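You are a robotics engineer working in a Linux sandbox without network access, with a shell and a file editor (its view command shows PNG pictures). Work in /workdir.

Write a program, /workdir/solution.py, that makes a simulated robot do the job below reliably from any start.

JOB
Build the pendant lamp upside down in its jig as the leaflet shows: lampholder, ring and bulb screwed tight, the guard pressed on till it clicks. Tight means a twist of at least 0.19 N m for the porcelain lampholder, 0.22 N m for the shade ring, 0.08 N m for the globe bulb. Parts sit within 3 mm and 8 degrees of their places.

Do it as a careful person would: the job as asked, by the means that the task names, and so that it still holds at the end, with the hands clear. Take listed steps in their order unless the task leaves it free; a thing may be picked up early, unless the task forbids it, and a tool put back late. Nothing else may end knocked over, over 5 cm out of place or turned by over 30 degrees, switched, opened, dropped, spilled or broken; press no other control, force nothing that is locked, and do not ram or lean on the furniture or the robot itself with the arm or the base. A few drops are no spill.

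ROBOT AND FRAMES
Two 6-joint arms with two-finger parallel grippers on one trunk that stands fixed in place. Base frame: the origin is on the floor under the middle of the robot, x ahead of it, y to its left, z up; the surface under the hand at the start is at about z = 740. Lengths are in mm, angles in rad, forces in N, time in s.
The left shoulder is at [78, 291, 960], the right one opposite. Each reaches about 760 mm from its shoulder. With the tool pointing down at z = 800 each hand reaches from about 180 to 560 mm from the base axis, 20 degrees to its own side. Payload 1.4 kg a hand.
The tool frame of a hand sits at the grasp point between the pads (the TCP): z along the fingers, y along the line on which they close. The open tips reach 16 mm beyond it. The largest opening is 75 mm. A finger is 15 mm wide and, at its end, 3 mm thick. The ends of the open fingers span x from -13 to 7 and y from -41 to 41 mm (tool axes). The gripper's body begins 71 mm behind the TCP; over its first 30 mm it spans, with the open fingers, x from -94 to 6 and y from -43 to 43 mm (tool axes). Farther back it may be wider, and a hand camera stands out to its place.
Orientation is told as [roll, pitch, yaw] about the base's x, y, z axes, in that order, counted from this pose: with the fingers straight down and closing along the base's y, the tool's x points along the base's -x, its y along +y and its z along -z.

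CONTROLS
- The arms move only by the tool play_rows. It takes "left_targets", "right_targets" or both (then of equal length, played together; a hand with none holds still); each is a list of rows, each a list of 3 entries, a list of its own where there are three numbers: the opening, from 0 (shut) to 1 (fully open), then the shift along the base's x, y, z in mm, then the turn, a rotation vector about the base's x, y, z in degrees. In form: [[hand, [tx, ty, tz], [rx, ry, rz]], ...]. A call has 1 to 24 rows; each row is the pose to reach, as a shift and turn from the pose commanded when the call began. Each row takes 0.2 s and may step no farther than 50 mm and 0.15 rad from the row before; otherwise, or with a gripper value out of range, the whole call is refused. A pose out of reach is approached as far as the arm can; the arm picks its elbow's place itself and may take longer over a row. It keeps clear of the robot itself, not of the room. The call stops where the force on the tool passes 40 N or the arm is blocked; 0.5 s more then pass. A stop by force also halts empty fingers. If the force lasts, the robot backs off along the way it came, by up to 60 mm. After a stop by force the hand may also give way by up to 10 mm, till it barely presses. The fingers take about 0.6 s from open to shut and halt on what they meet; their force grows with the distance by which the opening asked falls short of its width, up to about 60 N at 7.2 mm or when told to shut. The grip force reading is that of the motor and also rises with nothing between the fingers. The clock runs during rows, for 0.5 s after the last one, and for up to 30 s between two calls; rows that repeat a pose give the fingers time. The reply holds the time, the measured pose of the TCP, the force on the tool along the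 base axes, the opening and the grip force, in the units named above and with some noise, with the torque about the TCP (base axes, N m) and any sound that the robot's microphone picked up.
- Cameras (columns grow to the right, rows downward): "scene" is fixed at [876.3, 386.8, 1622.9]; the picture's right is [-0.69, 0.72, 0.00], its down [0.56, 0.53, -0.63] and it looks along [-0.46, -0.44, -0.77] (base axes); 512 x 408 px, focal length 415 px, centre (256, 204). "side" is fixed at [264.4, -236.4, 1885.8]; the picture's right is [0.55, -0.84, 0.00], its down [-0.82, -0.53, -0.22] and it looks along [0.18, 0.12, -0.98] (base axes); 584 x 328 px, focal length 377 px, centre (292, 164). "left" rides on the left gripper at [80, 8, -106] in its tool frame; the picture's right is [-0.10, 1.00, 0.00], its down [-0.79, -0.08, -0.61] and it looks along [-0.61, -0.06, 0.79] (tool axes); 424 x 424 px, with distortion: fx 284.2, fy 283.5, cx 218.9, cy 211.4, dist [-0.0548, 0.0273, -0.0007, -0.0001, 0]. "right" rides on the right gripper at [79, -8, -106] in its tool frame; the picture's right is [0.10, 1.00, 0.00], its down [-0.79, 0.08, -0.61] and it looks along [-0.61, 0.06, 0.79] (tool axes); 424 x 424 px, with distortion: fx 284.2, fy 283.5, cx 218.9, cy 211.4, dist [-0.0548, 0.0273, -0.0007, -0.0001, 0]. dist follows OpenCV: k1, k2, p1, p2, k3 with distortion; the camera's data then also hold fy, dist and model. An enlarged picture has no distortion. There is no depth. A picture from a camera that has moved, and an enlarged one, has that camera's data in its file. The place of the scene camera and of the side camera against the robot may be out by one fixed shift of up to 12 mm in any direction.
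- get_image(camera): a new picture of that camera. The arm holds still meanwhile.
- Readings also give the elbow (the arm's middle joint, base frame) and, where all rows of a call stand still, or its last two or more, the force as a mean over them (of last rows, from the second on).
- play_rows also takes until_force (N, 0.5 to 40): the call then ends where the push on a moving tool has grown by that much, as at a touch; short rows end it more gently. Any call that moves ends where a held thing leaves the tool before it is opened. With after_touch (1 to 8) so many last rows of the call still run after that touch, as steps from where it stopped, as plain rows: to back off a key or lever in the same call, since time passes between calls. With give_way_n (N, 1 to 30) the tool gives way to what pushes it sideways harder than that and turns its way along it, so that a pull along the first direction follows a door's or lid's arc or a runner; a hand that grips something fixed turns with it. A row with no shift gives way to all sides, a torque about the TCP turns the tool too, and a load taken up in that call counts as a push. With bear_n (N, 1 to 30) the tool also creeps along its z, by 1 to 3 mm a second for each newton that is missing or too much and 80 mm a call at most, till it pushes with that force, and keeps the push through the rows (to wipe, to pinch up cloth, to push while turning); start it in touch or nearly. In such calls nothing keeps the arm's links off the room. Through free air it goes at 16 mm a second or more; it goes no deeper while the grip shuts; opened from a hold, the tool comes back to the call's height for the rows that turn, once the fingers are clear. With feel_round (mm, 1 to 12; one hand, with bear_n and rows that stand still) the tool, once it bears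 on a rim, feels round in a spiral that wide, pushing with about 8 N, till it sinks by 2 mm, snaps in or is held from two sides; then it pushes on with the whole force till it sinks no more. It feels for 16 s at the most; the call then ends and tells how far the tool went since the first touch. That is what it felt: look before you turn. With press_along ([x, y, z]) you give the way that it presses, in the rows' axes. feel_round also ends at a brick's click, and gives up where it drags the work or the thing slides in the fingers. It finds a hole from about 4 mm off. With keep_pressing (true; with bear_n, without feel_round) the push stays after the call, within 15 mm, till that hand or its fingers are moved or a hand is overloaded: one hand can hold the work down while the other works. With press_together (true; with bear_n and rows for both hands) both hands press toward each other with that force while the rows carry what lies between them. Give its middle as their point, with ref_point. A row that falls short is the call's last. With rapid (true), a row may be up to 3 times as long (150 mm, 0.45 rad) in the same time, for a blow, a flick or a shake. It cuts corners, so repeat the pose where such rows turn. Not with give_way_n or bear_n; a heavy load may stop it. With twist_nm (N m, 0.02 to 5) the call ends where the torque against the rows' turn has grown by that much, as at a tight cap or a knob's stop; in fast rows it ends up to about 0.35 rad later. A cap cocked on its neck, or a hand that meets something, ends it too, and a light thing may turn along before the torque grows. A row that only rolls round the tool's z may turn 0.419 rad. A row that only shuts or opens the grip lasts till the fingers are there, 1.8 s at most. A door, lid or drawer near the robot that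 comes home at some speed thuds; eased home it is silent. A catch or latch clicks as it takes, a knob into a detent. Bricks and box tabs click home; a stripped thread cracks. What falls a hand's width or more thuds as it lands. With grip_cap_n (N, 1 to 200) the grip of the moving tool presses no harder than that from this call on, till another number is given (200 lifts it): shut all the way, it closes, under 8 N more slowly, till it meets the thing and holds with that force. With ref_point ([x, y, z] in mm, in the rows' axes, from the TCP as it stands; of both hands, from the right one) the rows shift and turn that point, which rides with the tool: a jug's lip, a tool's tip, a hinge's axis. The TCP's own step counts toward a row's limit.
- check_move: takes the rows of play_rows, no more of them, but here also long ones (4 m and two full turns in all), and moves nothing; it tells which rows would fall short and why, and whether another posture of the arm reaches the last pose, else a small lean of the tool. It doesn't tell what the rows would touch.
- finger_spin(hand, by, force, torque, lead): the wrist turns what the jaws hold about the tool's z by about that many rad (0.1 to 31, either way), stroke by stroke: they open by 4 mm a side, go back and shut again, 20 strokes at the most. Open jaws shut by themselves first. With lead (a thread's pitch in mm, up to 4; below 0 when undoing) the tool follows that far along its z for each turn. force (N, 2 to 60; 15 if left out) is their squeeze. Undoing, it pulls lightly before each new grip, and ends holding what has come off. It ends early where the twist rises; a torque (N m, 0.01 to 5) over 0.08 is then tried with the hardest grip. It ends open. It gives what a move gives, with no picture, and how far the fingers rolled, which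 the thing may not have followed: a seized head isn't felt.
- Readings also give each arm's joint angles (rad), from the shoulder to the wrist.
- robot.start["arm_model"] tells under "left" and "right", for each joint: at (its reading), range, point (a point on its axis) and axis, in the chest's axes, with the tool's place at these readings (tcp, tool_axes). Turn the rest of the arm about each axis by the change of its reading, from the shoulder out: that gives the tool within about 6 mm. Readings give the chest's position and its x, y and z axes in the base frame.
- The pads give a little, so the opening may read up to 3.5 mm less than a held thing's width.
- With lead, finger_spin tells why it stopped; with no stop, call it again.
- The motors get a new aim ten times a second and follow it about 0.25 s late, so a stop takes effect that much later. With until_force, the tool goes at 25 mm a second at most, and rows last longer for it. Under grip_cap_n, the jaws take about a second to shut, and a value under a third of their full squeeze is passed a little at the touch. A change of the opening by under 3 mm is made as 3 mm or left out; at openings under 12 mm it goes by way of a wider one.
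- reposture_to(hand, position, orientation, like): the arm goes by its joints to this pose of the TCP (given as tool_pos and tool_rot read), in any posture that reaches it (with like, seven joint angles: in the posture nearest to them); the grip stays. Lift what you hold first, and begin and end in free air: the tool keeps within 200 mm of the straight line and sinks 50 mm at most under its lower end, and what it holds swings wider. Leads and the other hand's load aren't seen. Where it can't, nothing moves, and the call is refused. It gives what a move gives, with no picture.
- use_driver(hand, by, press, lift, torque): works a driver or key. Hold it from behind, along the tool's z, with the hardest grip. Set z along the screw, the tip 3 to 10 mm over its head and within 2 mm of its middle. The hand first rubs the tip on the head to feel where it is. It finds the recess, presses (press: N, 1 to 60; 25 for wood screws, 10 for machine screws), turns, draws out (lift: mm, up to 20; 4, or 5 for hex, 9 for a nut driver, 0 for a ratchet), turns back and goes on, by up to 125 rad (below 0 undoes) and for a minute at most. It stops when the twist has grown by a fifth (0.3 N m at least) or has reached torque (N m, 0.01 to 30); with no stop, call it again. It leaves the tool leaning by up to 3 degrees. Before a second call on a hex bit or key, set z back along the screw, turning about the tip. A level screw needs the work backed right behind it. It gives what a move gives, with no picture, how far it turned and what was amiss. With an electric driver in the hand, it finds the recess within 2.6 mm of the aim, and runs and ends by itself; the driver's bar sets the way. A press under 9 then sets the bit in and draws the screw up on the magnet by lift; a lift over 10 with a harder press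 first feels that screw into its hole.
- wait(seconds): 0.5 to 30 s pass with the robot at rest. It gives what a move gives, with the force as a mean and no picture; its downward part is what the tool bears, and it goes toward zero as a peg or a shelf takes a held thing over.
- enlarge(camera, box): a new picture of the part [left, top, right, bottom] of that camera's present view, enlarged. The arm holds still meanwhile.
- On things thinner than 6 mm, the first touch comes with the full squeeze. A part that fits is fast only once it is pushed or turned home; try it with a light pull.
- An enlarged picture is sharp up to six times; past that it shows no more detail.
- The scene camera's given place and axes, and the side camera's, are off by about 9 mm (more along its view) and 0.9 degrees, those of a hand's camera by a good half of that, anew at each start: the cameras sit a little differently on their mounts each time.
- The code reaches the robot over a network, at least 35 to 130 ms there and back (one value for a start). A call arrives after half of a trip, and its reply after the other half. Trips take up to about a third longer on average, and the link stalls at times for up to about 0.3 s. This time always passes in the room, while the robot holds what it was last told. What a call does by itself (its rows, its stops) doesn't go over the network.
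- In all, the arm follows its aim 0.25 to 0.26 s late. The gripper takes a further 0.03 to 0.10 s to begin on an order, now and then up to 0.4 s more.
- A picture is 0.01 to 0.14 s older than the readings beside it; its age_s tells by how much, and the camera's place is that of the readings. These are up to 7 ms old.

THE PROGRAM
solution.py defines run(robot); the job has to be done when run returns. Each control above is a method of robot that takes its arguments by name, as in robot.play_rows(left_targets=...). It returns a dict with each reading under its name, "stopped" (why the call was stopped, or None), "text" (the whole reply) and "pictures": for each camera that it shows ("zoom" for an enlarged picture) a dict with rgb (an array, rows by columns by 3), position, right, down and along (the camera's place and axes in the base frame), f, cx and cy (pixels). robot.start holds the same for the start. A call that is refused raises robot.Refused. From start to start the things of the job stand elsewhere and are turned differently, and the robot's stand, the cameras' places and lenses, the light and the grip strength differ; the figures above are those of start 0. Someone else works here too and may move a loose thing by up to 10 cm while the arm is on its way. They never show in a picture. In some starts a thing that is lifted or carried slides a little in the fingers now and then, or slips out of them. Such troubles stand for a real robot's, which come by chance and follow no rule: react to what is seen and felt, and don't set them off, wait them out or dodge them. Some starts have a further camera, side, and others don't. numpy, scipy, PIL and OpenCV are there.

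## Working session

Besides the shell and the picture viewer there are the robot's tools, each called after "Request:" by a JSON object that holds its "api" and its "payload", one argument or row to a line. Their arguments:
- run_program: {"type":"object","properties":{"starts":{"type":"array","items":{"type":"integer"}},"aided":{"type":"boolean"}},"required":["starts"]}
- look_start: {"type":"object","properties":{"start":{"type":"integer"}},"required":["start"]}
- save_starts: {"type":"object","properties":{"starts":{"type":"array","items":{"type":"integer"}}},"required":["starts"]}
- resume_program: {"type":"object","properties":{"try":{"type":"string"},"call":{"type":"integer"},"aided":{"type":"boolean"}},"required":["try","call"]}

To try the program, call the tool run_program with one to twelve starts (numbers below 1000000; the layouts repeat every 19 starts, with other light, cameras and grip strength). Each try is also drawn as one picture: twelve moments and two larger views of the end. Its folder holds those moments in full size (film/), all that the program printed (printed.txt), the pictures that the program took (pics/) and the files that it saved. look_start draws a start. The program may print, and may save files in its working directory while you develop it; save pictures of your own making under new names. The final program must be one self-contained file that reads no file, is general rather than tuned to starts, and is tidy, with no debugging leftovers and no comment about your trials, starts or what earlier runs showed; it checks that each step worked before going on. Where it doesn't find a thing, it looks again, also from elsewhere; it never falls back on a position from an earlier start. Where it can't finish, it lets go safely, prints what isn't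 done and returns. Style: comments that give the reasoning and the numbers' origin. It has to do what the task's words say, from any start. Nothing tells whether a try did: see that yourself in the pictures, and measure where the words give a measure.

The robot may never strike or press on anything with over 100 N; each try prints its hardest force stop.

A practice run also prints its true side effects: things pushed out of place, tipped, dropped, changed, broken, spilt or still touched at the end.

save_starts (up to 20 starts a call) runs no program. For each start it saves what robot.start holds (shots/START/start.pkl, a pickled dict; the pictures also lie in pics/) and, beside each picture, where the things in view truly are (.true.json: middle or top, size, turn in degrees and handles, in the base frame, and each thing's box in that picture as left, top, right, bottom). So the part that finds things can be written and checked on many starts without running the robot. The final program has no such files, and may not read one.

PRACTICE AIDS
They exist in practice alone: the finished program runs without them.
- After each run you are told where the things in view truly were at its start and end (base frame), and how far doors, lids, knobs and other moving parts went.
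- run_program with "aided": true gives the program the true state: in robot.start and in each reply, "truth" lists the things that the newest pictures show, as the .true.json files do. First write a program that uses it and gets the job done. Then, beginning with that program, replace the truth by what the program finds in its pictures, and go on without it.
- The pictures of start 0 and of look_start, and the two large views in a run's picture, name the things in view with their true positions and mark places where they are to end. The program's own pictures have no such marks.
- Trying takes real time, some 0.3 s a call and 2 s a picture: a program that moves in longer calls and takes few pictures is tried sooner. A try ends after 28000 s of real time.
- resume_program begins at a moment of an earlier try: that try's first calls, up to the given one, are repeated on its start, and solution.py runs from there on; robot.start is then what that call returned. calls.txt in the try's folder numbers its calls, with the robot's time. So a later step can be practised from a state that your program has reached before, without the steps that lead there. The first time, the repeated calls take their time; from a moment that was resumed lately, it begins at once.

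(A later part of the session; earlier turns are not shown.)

View /tmp/a.png

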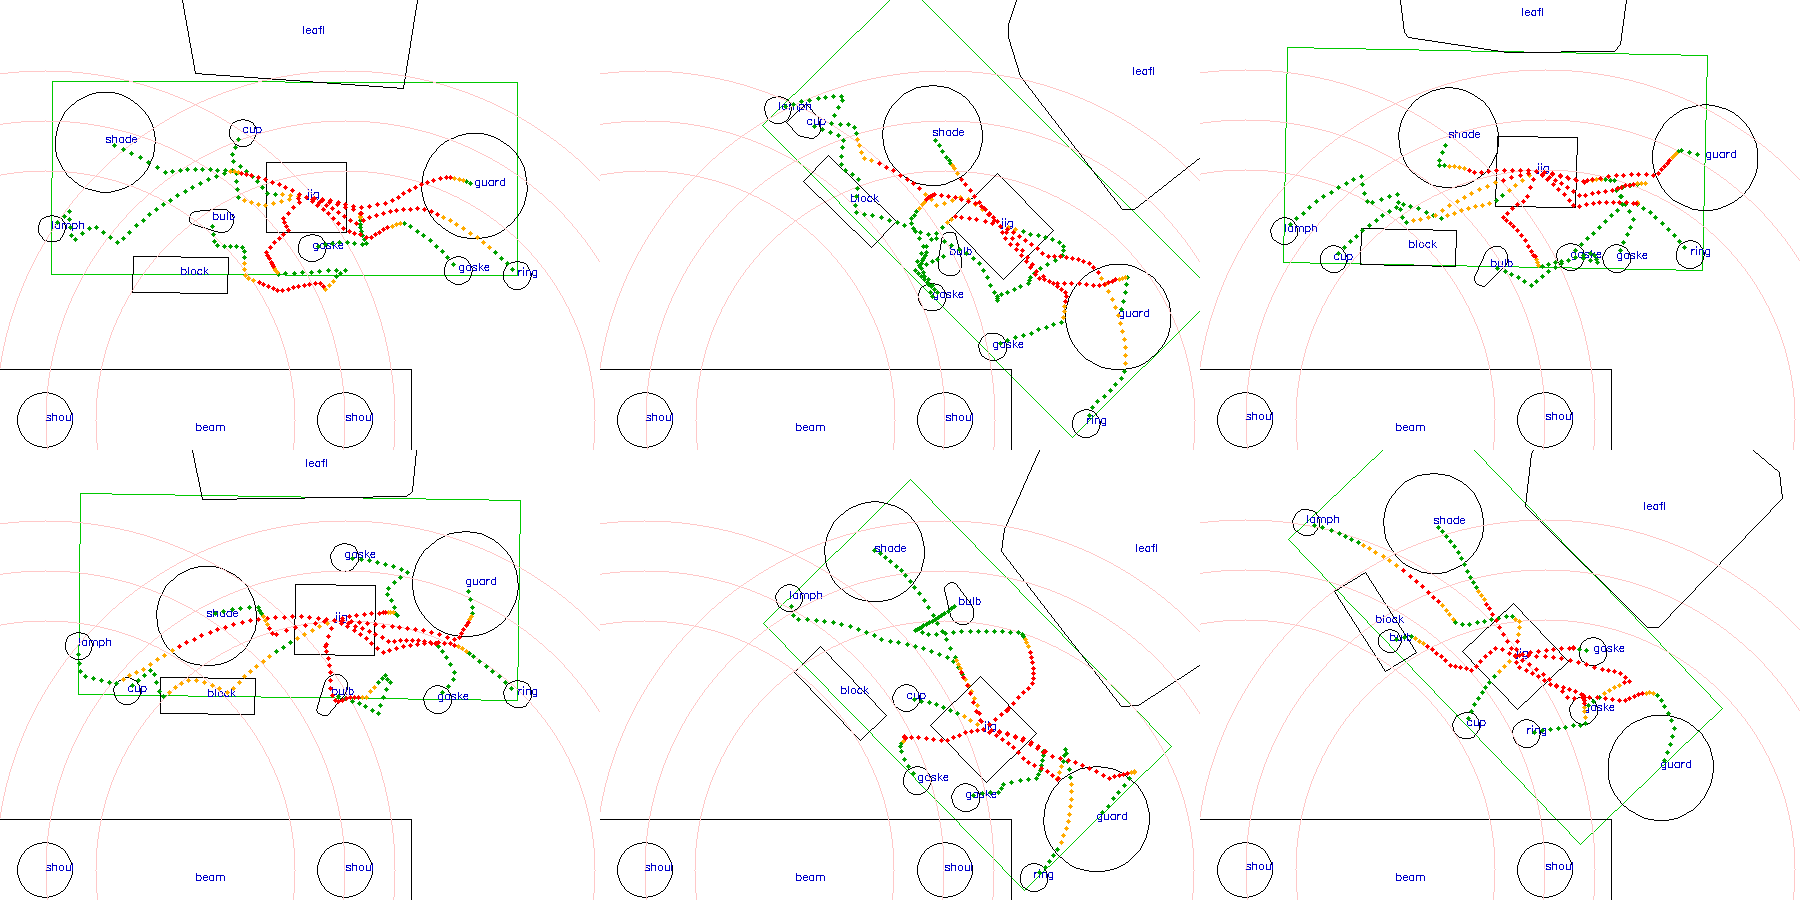

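```bash
cd /workdir; ls; ls src; wc -l src/*
```

```text
__pycache__
exp
pics
runs
shots
solution.py
src
src_v1
src_v2
start0
tools
00_head.py
10_geometry.py
20_parts.py
30_vision.py
40_arm.py
50_bench.py
60_finding.py
70_handling.py
80_job.py
   16 src/00_head.py
  249 src/10_geometry.py
  103 src/20_parts.py
  221 src/30_vision.py
  192 src/40_arm.py
  137 src/50_bench.py
  308 src/60_finding.py
  303 src/70_handling.py
  306 src/80_job.py
 1835 total
```

```bash
cd /workdir; cat tools/build.sh tools/mc2.sh tools/sum.sh; cat exp/full.py; cat exp/drop.py
```

```text
#!/bin/bash
# build.sh            -> final program;  build.sh exp.py -> program + harness + experiment
cd /workdir
if [ -n "$1" ]; then cat src/[0-9]*.py tools/tap.py "$@" > solution.py; else cat src/[0-9]*.py | grep -v '^ *debug(' > solution.py; fi
python3 -m py_compile solution.py
#!/bin/bash
cd /workdir; export OMP_NUM_THREADS=1 OPENBLAS_NUM_THREADS=1
timeout 560 python3 tools/mc.py "range(0,19,2)" "$1" $2 > /tmp/mc0.txt 2>&1 &
timeout 560 python3 tools/mc.py "range(1,19,2)" "$1" $2 > /tmp/mc1.txt 2>&1; wait
#!/bin/bash
# short digest of runs: sum.sh 032
cd /workdir; for r in $(ls -d runs/$1* | sort -V); do echo "== $r: $(grep -c SEATED $r/dbg.txt) seated; hops $(grep -c '^hop' $r/dbg.txt)"; grep -h 'SETBACK\|Traceback\|Error\|^   !' $r/dbg.txt | grep -v 'torque grew.*heard: None\|stopped: None | heard: snap' | cut -c1-${2:-170} | uniq -c | head -${3:-12}; done
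final_run = run
_init = Job.__init__
def _keep(self, robot): _init(self, robot); JOBS.append(self)
JOBS = []; Job.__init__ = _keep
@guarded
def run(robot, box):
    tap = Tap(robot); box.append(tap); np.set_printoptions(precision=1)
    try: final_run(tap)
    finally: report(JOBS[0])
# opens the jaws once per step while the part is within REACH of the lamp's axis
_play = Arm.play; DONE = set(); RNG = []
def play(self, path, **how):
    job = JOBS[0]
    if self.held and job.axis is not None and len(job.built) not in DONE and self.held.kind == STEPS[len(job.built)].kind and not how:
        if not RNG: RNG.append(np.random.default_rng(int(abs(job.axis[0] * 1000))))
        key = len(job.built)
        if key not in REACH: REACH[key] = RNG[0].choice([8, 25, 45, 70, 100, 130])
        path = np.array(path); d = norm(((self.frames(path)[2] * self.hold).out(UP * self.held.shape.height / 2) - job.axis)[:, :2], axis=1)
        if d.min() < REACH[key]:
            DONE.add(key); k = np.argmax(d < REACH[key]); _play(self, path[:k + 1])
            note('INJECT', self.held.kind, self.held.middle - job.axis)
            kind, self.held = self.held.kind, None
            self.set_jaws(self.reads('width') + 12); self.set_jaws(0)
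            raise Setback(f'the {kind} was let fall')
    return _play(self, path, **how)
REACH = {}; Arm.play = play
```

```bash
cd /workdir; cat src/00_head.py src/10_geometry.py src/20_parts.py
```

```text
"""Build the pendant lamp upside down in its jig."""
from collections import namedtuple
from contextlib import suppress
from functools import cache, cached_property, partial
from itertools import islice, product

import cv2
import numpy as np
from numpy.linalg import norm
from scipy import ndimage
from scipy.interpolate import PchipInterpolator
from scipy.optimize import least_squares
from scipy.sparse.csgraph import dijkstra
from scipy.spatial.transform import Rotation

RAD = np.pi / 180

# ---------------------------------------------------------------------------
# Frames and the arm's kinematics. Most of these work on whole stacks of poses.
# ---------------------------------------------------------------------------

TABLE = 740.0                      # height of the table top, from the task sheet
UP = np.array([0.0, 0.0, 1.0])
DOWN = np.diag([-1.0, 1.0, -1.0])  # the tool's axes when its orientation reads zero


def rot_about(axis, angle):
    i, j = (axis + 1) % 3, (axis + 2) % 3
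    rot = np.zeros(np.shape(angle) + (3, 3))
    rot[..., axis, axis] = 1
    rot[..., i, i] = rot[..., j, j] = np.cos(angle)
    rot[..., j, i], rot[..., i, j] = np.sin(angle), -np.sin(angle)
    return rot


rot_x, rot_y, rot_z = (partial(rot_about, axis) for axis in range(3))


def rot_of(vector):
    return Rotation.from_rotvec(np.array(vector, float)).as_matrix()


def vector_of(rot):
    return Rotation.from_matrix(np.array(rot)).as_rotvec()


def rotate(rot, v):
    return (rot @ np.asarray(v, float)[..., None])[..., 0]


def unit(v):
    return v / (norm(v, axis=-1, keepdims=True) + 1e-12)


def angle_between(a, b):
    """In degrees."""
    return np.degrees(np.arctan2(norm(np.cross(a, b), axis=-1), np.sum(a * b, -1)))


def swing(a, b):
    """The smallest rotation that takes direction a to direction b."""
    return rot_of(unit(np.cross(a, b)) * angle_between(a, b) * RAD)


class Pose:
    """A frame: its origin p and its axes R (as columns) in the frame above."""

    def __init__(self, p=(0, 0, 0), R=np.eye(3)):
        stack = np.broadcast_shapes(np.shape(p)[:-1], np.shape(R)[:-2])
        self.p, self.R = np.zeros(stack + (3,)) + p, np.zeros(stack + (3, 3)) + R

    def __getitem__(self, index):
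        return Pose(self.p[index], self.R[index])

    def __mul__(self, other):
        return Pose(self.p + rotate(self.R, other.p), self.R @ other.R)

    def inv(self):
        back = self.R.swapaxes(-1, -2)
        return Pose(-rotate(back, self.p), back)

    def out(self, points):
        """Points of this frame in the frame above."""
        turned = np.asarray(points, float) @ self.R.swapaxes(-1, -2)
        return turned + (self.p[..., None, :] if np.ndim(points) > 1 else self.p)

    def into(self, points):
        return (np.asarray(points, float) - self.p) @ self.R

    def shifted(self, by):
        return Pose(self.p + by, self.R)

    def turned(self, rot, about):
        return Pose(about + rotate(rot, self.p - about), rot @ self.R)

    def tilts(self, angles, about):
        """Itself, and itself with its z tilted eight ways by each of some angles."""
        return [self] + [self.turned(rot_of(self.R @ way * angle * RAD), about) for angle in angles for way in circle(1, 0, 8)]

    def spun(self, degrees):
        """Turned about its own z."""
        return Pose(self.p, self.R @ rot_z(np.asarray(degrees) * RAD))

    def toward(self, other, parts):
        """The poses at these parts (0 to 1) of the straight way to another pose."""
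        turns = rot_of(np.multiply.outer(parts, vector_of(other.R @ self.R.T)))
        return Pose(self.p + np.multiply.outer(parts, other.p - self.p), turns @ self.R)

    @property
    def axis(self):
        return self.R[..., 2]


# Link lengths, read off robot.start["arm_model"]; both arms are alike. The TCP lies
# 44 mm beside the last joint's axis, on the camera's side.
SHOULDER, UPPER_ARM, WRIST = 20.0, 264.0, 73.9
FOREARM = np.array([-60.0, 0.0, 245.0])
HAND = np.array([44.2, 0.0, 166.3])
# The joints' ranges. The elbow is kept 12 degrees short of straight, where a
# millimetre of reach would take a wide swing of the joints.
LOW = np.array([-2.58, -1.535, 0.45, -1.535, -1.535, -2.059])
HIGH = np.array([2.58, 2.059, 3.0, 1.535, 1.535, 2.059])


def links(q):
    """The frames of the elbow, the wrist and the tool at joint angles q, measured from
    the first joint's axis at shoulder height."""
    pan = rot_z(q[..., 0])
    upper = pan @ rot_y(q[..., 1])
    elbow = Pose(pan[..., 0] * SHOULDER + upper[..., 2] * UPPER_ARM, upper @ rot_y(q[..., 2]))
    wrist = Pose(elbow.out(FOREARM), elbow.R @ rot_y(q[..., 3]))
    hand = wrist.R @ rot_x(q[..., 4]) @ rot_z(q[..., 5])
    return elbow, wrist, Pose(wrist.p + wrist.axis * WRIST + hand @ HAND, hand)


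def joints(tool):
    """The inverse of links, elbow up. Beyond the arm's reach the elbow comes out
    straight, which is outside its range above."""
    w = tool.p - tool.R @ HAND
    pan = np.arctan2(w[..., 1], w[..., 0])
    m = rot_z(-pan) @ tool.R
    pitch = np.arctan2(m[..., 0, 2], m[..., 2, 2]) % (2 * np.pi)
    r = np.hypot(w[..., 0], w[..., 1]) - SHOULDER - WRIST * np.sin(pitch)
    z = w[..., 2] - WRIST * np.cos(pitch)
    fore = norm(FOREARM)
    bend = np.arccos(np.clip((r * r + z * z - UPPER_ARM ** 2 - fore ** 2) / (2 * UPPER_ARM * fore), -1, 1))
    lift = np.arctan2(r, z) - np.arctan2(fore * np.sin(bend), UPPER_ARM + fore * np.cos(bend))
    elbow = bend + np.arctan2(-FOREARM[0], FOREARM[2])
    return np.stack([pan, lift, elbow, pitch - lift - elbow,
                     np.arcsin(np.clip(-m[..., 1, 2], -1, 1)), np.arctan2(m[..., 1, 0], m[..., 1, 1])], -1)


# ---------------------------------------------------------------------------
# Solids: each gives its distance from points, and the edges that an eye would see
# ---------------------------------------------------------------------------

def polygon_edges(corners, step=1.5):
    """Points along a closed polygon, and the direction of the edge at each."""
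    points, along = [], []
    for a, b in zip(corners, np.roll(corners, -1, 0)):
        n = max(2, int(norm(b - a) / step))
        points.append(a + np.outer((np.arange(n) + 0.5) / n, b - a))
        along.append(np.tile(unit(b - a), (n, 1)))
    return np.vstack(points), np.vstack(along)


def circle(radius, z, n, start=0.0):
    a = start + np.arange(n) * 2 * np.pi / n
    return np.c_[radius * np.cos(a), radius * np.sin(a), np.full(n, float(z))]


class Turned:
    """A solid of revolution about z.

    The profile runs anticlockwise through (radius, height) corners. A corner with a
    third entry is a crease that shows in pictures even where it is no silhouette.
    """
    CELL, PAD = 0.5, 60.0

    def __init__(self, profile):
        self.corners = np.array([c[:2] for c in profile], float)
        self.crease = np.array([len(c) > 2 for c in profile])
        self.radius, self.height = self.corners.max(0)
        size = (np.array([self.height + 2 * self.PAD, self.radius + self.PAD]) / self.CELL).astype(int)
        inside = np.zeros(size, np.uint8)
        cv2.fillPoly(inside, [np.round((self.corners + [0, self.PAD]) / self.CELL * 16).astype(np.int32)], 1, shift=4)
        depth = ndimage.distance_transform_edt(inside) - 1
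        self.grid = self.CELL * np.where(inside, -depth, ndimage.distance_transform_edt(1 - inside))

    @cached_property
    def skin(self):
        """Points all over its corners."""
        return np.vstack([circle(r, z, int(r / 3) + 8) for r, z in self.corners])

    def distance(self, points):
        """True within PAD of the solid; farther off it gives PAD or more."""
        rows, columns = self.grid.shape
        row = np.clip((points[..., 2] + self.PAD) / self.CELL + 0.5, 0, rows - 1)
        column = np.minimum(np.hypot(points[..., 0], points[..., 1]) / self.CELL + 0.5, columns - 1)
        return self.grid[row.astype(int), column.astype(int)]

    def edges(self, eye):
        a, step = self.corners, np.roll(self.corners, -1, 0) - self.corners
        normal = unit(np.c_[step[:, 1], -step[:, 0]])
        reach, bearing = np.hypot(eye[0], eye[1]), np.arctan2(eye[1], eye[0])
        # A face is turned to the eye where slope * cos(angle - bearing) + rest > 0.
        slope = normal[:, 0] * reach
        rest = normal[:, 1] * (eye[2] - a[:, 1]) - normal[:, 0] * a[:, 0]
        ring = circle(1.0, 0, 180, bearing)
        facing = slope[:, None] * np.cos(np.arange(180) * 2 * RAD) + rest[:, None] > 0
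        before = np.roll(facing, 1, 0)
        convex = (np.roll(normal, 1, 0) * step).sum(1) < 0
        shows = ((facing != before) & convex[:, None]) | (facing & before & self.crease[:, None])
        i, j = np.nonzero(shows & (a[:, :1] > 1))
        points, along = [ring[j] * a[i, :1] + UP * a[i, 1:]], [np.cross(UP, ring[j])]
        for k in np.nonzero((np.abs(rest) < np.abs(slope)) & (normal[:, 0] > 0))[0]:
            n = int(norm(step[k]) / 1.5) + 1
            rz = a[k] + np.outer((np.arange(n) + 0.5) / n, step[k])
            for side in (-1, 1):
                out = rot_z(bearing + side * np.arccos(-rest[k] / slope[k]))[:, 0]
                points.append(out * rz[:, :1] + UP * rz[:, 1:])
                along.append(np.tile(unit(out * step[k, 0] + UP * step[k, 1]), (n, 1)))
        return np.vstack(points), np.vstack(along)


class Prism:
    """An upright prism over a convex polygon, whose corners run anticlockwise."""

    def __init__(self, corners, bottom, top):
        self.corners = np.array(corners, float)[:, :2] @ np.eye(2, 3)
        self.normals = unit(np.cross(np.roll(self.corners, -1, 0) - self.corners, UP))
        self.radius, self.bottom, self.height = norm(self.corners, axis=1).max(), bottom, top

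    def distance(self, points):
        aside = (points @ self.normals.T - (self.corners * self.normals).sum(1)).max(-1)
        beyond = np.maximum(points[..., 2] - self.height, self.bottom - points[..., 2])
        return np.where((aside > 0) & (beyond > 0), np.hypot(aside, beyond), np.maximum(aside, beyond))

    def edges(self, eye):
        low, high = self.corners + UP * self.bottom, self.corners + UP * self.height
        found = [polygon_edges(c) for c in [low, high, *np.stack([low, high], 1)]]
        return np.vstack([f[0] for f in found]), np.vstack([f[1] for f in found])


def box(length, width, height):
    return Prism(np.array([(-1, -1), (1, -1), (1, 1), (-1, 1)]) * [length / 2, width / 2], 0, height)


class Group:
    """Several solids as one, with marks on them (outlines of holes and screw heads)."""

    def __init__(self, solids, marks=()):
        self.solids, self.marks = solids, [polygon_edges(m) for m in marks]
        self.radius, self.height = max(s.radius for s in solids), max(s.height for s in solids)

    @cached_property
    def skin(self):
        return np.vstack([s.skin for s in self.solids])

    def distance(self, points):
        return np.min([s.distance(points) for s in self.solids], 0)

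    def edges(self, eye):
        found = [s.edges(eye) for s in self.solids] + self.marks
        return np.vstack([f[0] for f in found]), np.vstack([f[1] for f in found])

# ---------------------------------------------------------------------------
# The things. Their sizes were measured in close pictures; z runs from the end that
# is lowest in the finished lamp.
# ---------------------------------------------------------------------------

def smooth(radii, heights, n):
    z = np.linspace(heights[0], heights[-1], n)
    return list(zip(PchipInterpolator(heights, radii)(z), z))


BOWL = smooth([46, 66.8, 76.1, 87.5, 95.3, 99.7, 100], [0, 8, 18, 30, 45, 60, 75], 16)
GLOBE = [(23.2 * np.cos(a), 63.3 + 22.7 * np.sin(a)) for a in np.linspace(0.1, np.pi / 2, 12)]
HOOP = Turned([(103, 0), (105.5, 0), (105.5, 10.8, 1), (95.2, 10.8, 1), (95.2, 8.2), (103, 8.2)])
HUB = Turned([(0, 41), (12.6, 41), (12.6, 61.5), (11, 63, 1), (0, 63)])
CUP_PROFILE = [(22.7, 20), (27, 24, 1), (27, 60, 1), (19, 60, 1), (17.4, 57.5), (17.4, 38), (0, 38)]
CUP_BODY = Turned([(0, 20)] + CUP_PROFILE)
NIPPLE = Prism(circle(12.3, 0, 6), 3, 20)  # the cup's hexagon, which is elsewhere taken as round
BOSS_TOP = 41.0

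SHAPES = {
    "jig": Group([box(140, 160, 17), Turned([(0, 17), (38, 17, 1), (38, BOSS_TOP, 1), (0, BOSS_TOP)])],
                 [circle(13.2, BOSS_TOP, 6)] + [circle(4.1, 17.5, 12) + [x, y, 0] for x in (-56, 56) for y in (-66, 66)]),
    "block": Group([box(190, 72, 30)], [circle(14.1, 30, 30) + [x, 0, 0] for x in (-50, 50)]),
    "cup": Turned([(0, 0), (9.5, 0), (12.1, 2.6), (12.1, 20)] + CUP_PROFILE),
    "lampholder": Turned([(0, 0), (16, 0), (17, 1.1), (17, 15), (27, 15), (27, 20, 1), (20, 20),
                          (20, 54.3), (18, 58), (15, 58), (13.4, 56), (13.4, 36), (0, 36)]),
    "gasket": Turned([(21.1, 0), (28, 0), (28, 7, 1), (21.1, 7), (20.6, 6.5, 1), (20.6, 0.5)]),
    "shade": Turned([(21.1, 0)] + BOWL[:-1] + [(100, 75, 1)] + [(r - 1.5, z) for r, z in BOWL[:0:-1]]
                    + [(45.2, 2, 1), (21.1, 2, 1)]),
    "ring": Turned([(21.9, 0), (28, 0), (28, 15.1, 1), (21.9, 15.1), (20.75, 14), (20.75, 1.1)]),
    "bulb": Turned([(0, -1.5), (6, -1.5), (11.5, 1.9), (12.9, 5.2), (12.9, 23.3, 1)]
                   + smooth([13.9, 14.3, 16.7, 20.05, 22.5, 23.2], [23.7, 30, 38, 46, 54, 63.3], 15) + GLOBE),
    "guard": Group([HOOP, HUB]),
}
# What a hand has to keep clear of, where that is more than shows: the guard's six wires
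# are taken as a closed shell.
BULK = {**SHAPES, "guard": Group([HOOP, HUB, Turned([(12, 41), (60, 34), (88, 20), (98, 5), (103, 10), (92, 27),
                                                     (64, 40), (12, 46)])])}

# The leans (degrees of a thing's z from upright) at which it can come to rest.
LEANS = {"cup": (0, 90, 56, 180), "lampholder": (0, 102, 55, 180), "bulb": (80,)}

# Colours as bounds on log(red / green), log(blue / green) and log brightness, each less
# that of the wood, which takes out the light and the camera's cast.
COLOURS = {
    "white": ((-0.27, 0.13, -0.45), (0.0, 0.42, 2)),
    "black": ((-0.5, 0.10, -5), (0.03, 0.9, -0.6)),
    "red": ((0.35, -0.5, -1.8), (3, 0.25, 0.4)),
    "brass": ((-0.2, -3, -0.9), (0.25, -0.13, 2)),
    "brown": ((0.05, -0.14, -1.4), (0.3, 0.14, -0.4)),
    "hollow": ((0.02, -0.5, -2.8), (0.35, -0.02, -0.65)),
}

# How a thing shows from above: in its colour all round a circle of one radius at some
# height, and not so on circles of other radii.
Patch = namedtuple("Patch", "colour height radius clear")
PATCHES = {
    "jig": Patch("brown", 17, 60, (24, 125)),
    "block": Patch("hollow", 30, 7, (24,)),
    "cup": Patch("black", 38, 15, (52,)),
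    "lampholder": Patch("white", 28, 18, (46,)),
    "gasket": Patch("red", 5, 24.5, (10, 38)),
    "shade": Patch("white", 75, 70, (118,)),
    "ring": Patch("brass", 10, 24.5, (8, 42)),
    "bulb": Patch("white", 30, 11, (44,)),
    "guard": Patch("brass", 8, 100, (82, 118)),
}


class Thing:
    def __init__(self, kind, pose, shape=None):
        self.kind, self.pose = kind, pose
        self.shape, self.bulk = shape or SHAPES[kind], shape or BULK[kind]

    @property
    def middle(self):
        return self.pose.out(UP * self.shape.height / 2)

    @property
    def size(self):
        """The radius of a ball about its middle that holds it."""
        return np.hypot(self.shape.radius, self.shape.height / 2)


def resting(kind, spot, lean=0, heading=0):
    """The pose of a part that rests with its middle over a spot on the ground."""
    R = rot_z(heading * RAD) @ rot_y(lean * RAD)
    foot = spot - R[:, 2] * SHAPES[kind].height / 2
    return Pose([foot[0], foot[1], spot[2] - np.min(SHAPES[kind].skin @ R[2])], R)


def settled(kind, pose):
    """A measured pose, set right if it is close to one in which the part rests on the table."""
    height = SHAPES[kind].height
    if kind in ("gasket", "ring") and pose.axis[2] < 0:  # these are alike from both sides
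        pose = pose * Pose(UP * height, DOWN)
    x, y, _ = pose.axis
    for lean in LEANS.get(kind, (0,)):
        rest = resting(kind, np.r_[pose.out(UP * height / 2)[:2], TABLE], lean, np.degrees(np.arctan2(y, x)))
        if angle_between(rest.axis, pose.axis) < 4 and norm(rest.p - pose.p) < 5:
            return rest
    return pose
```

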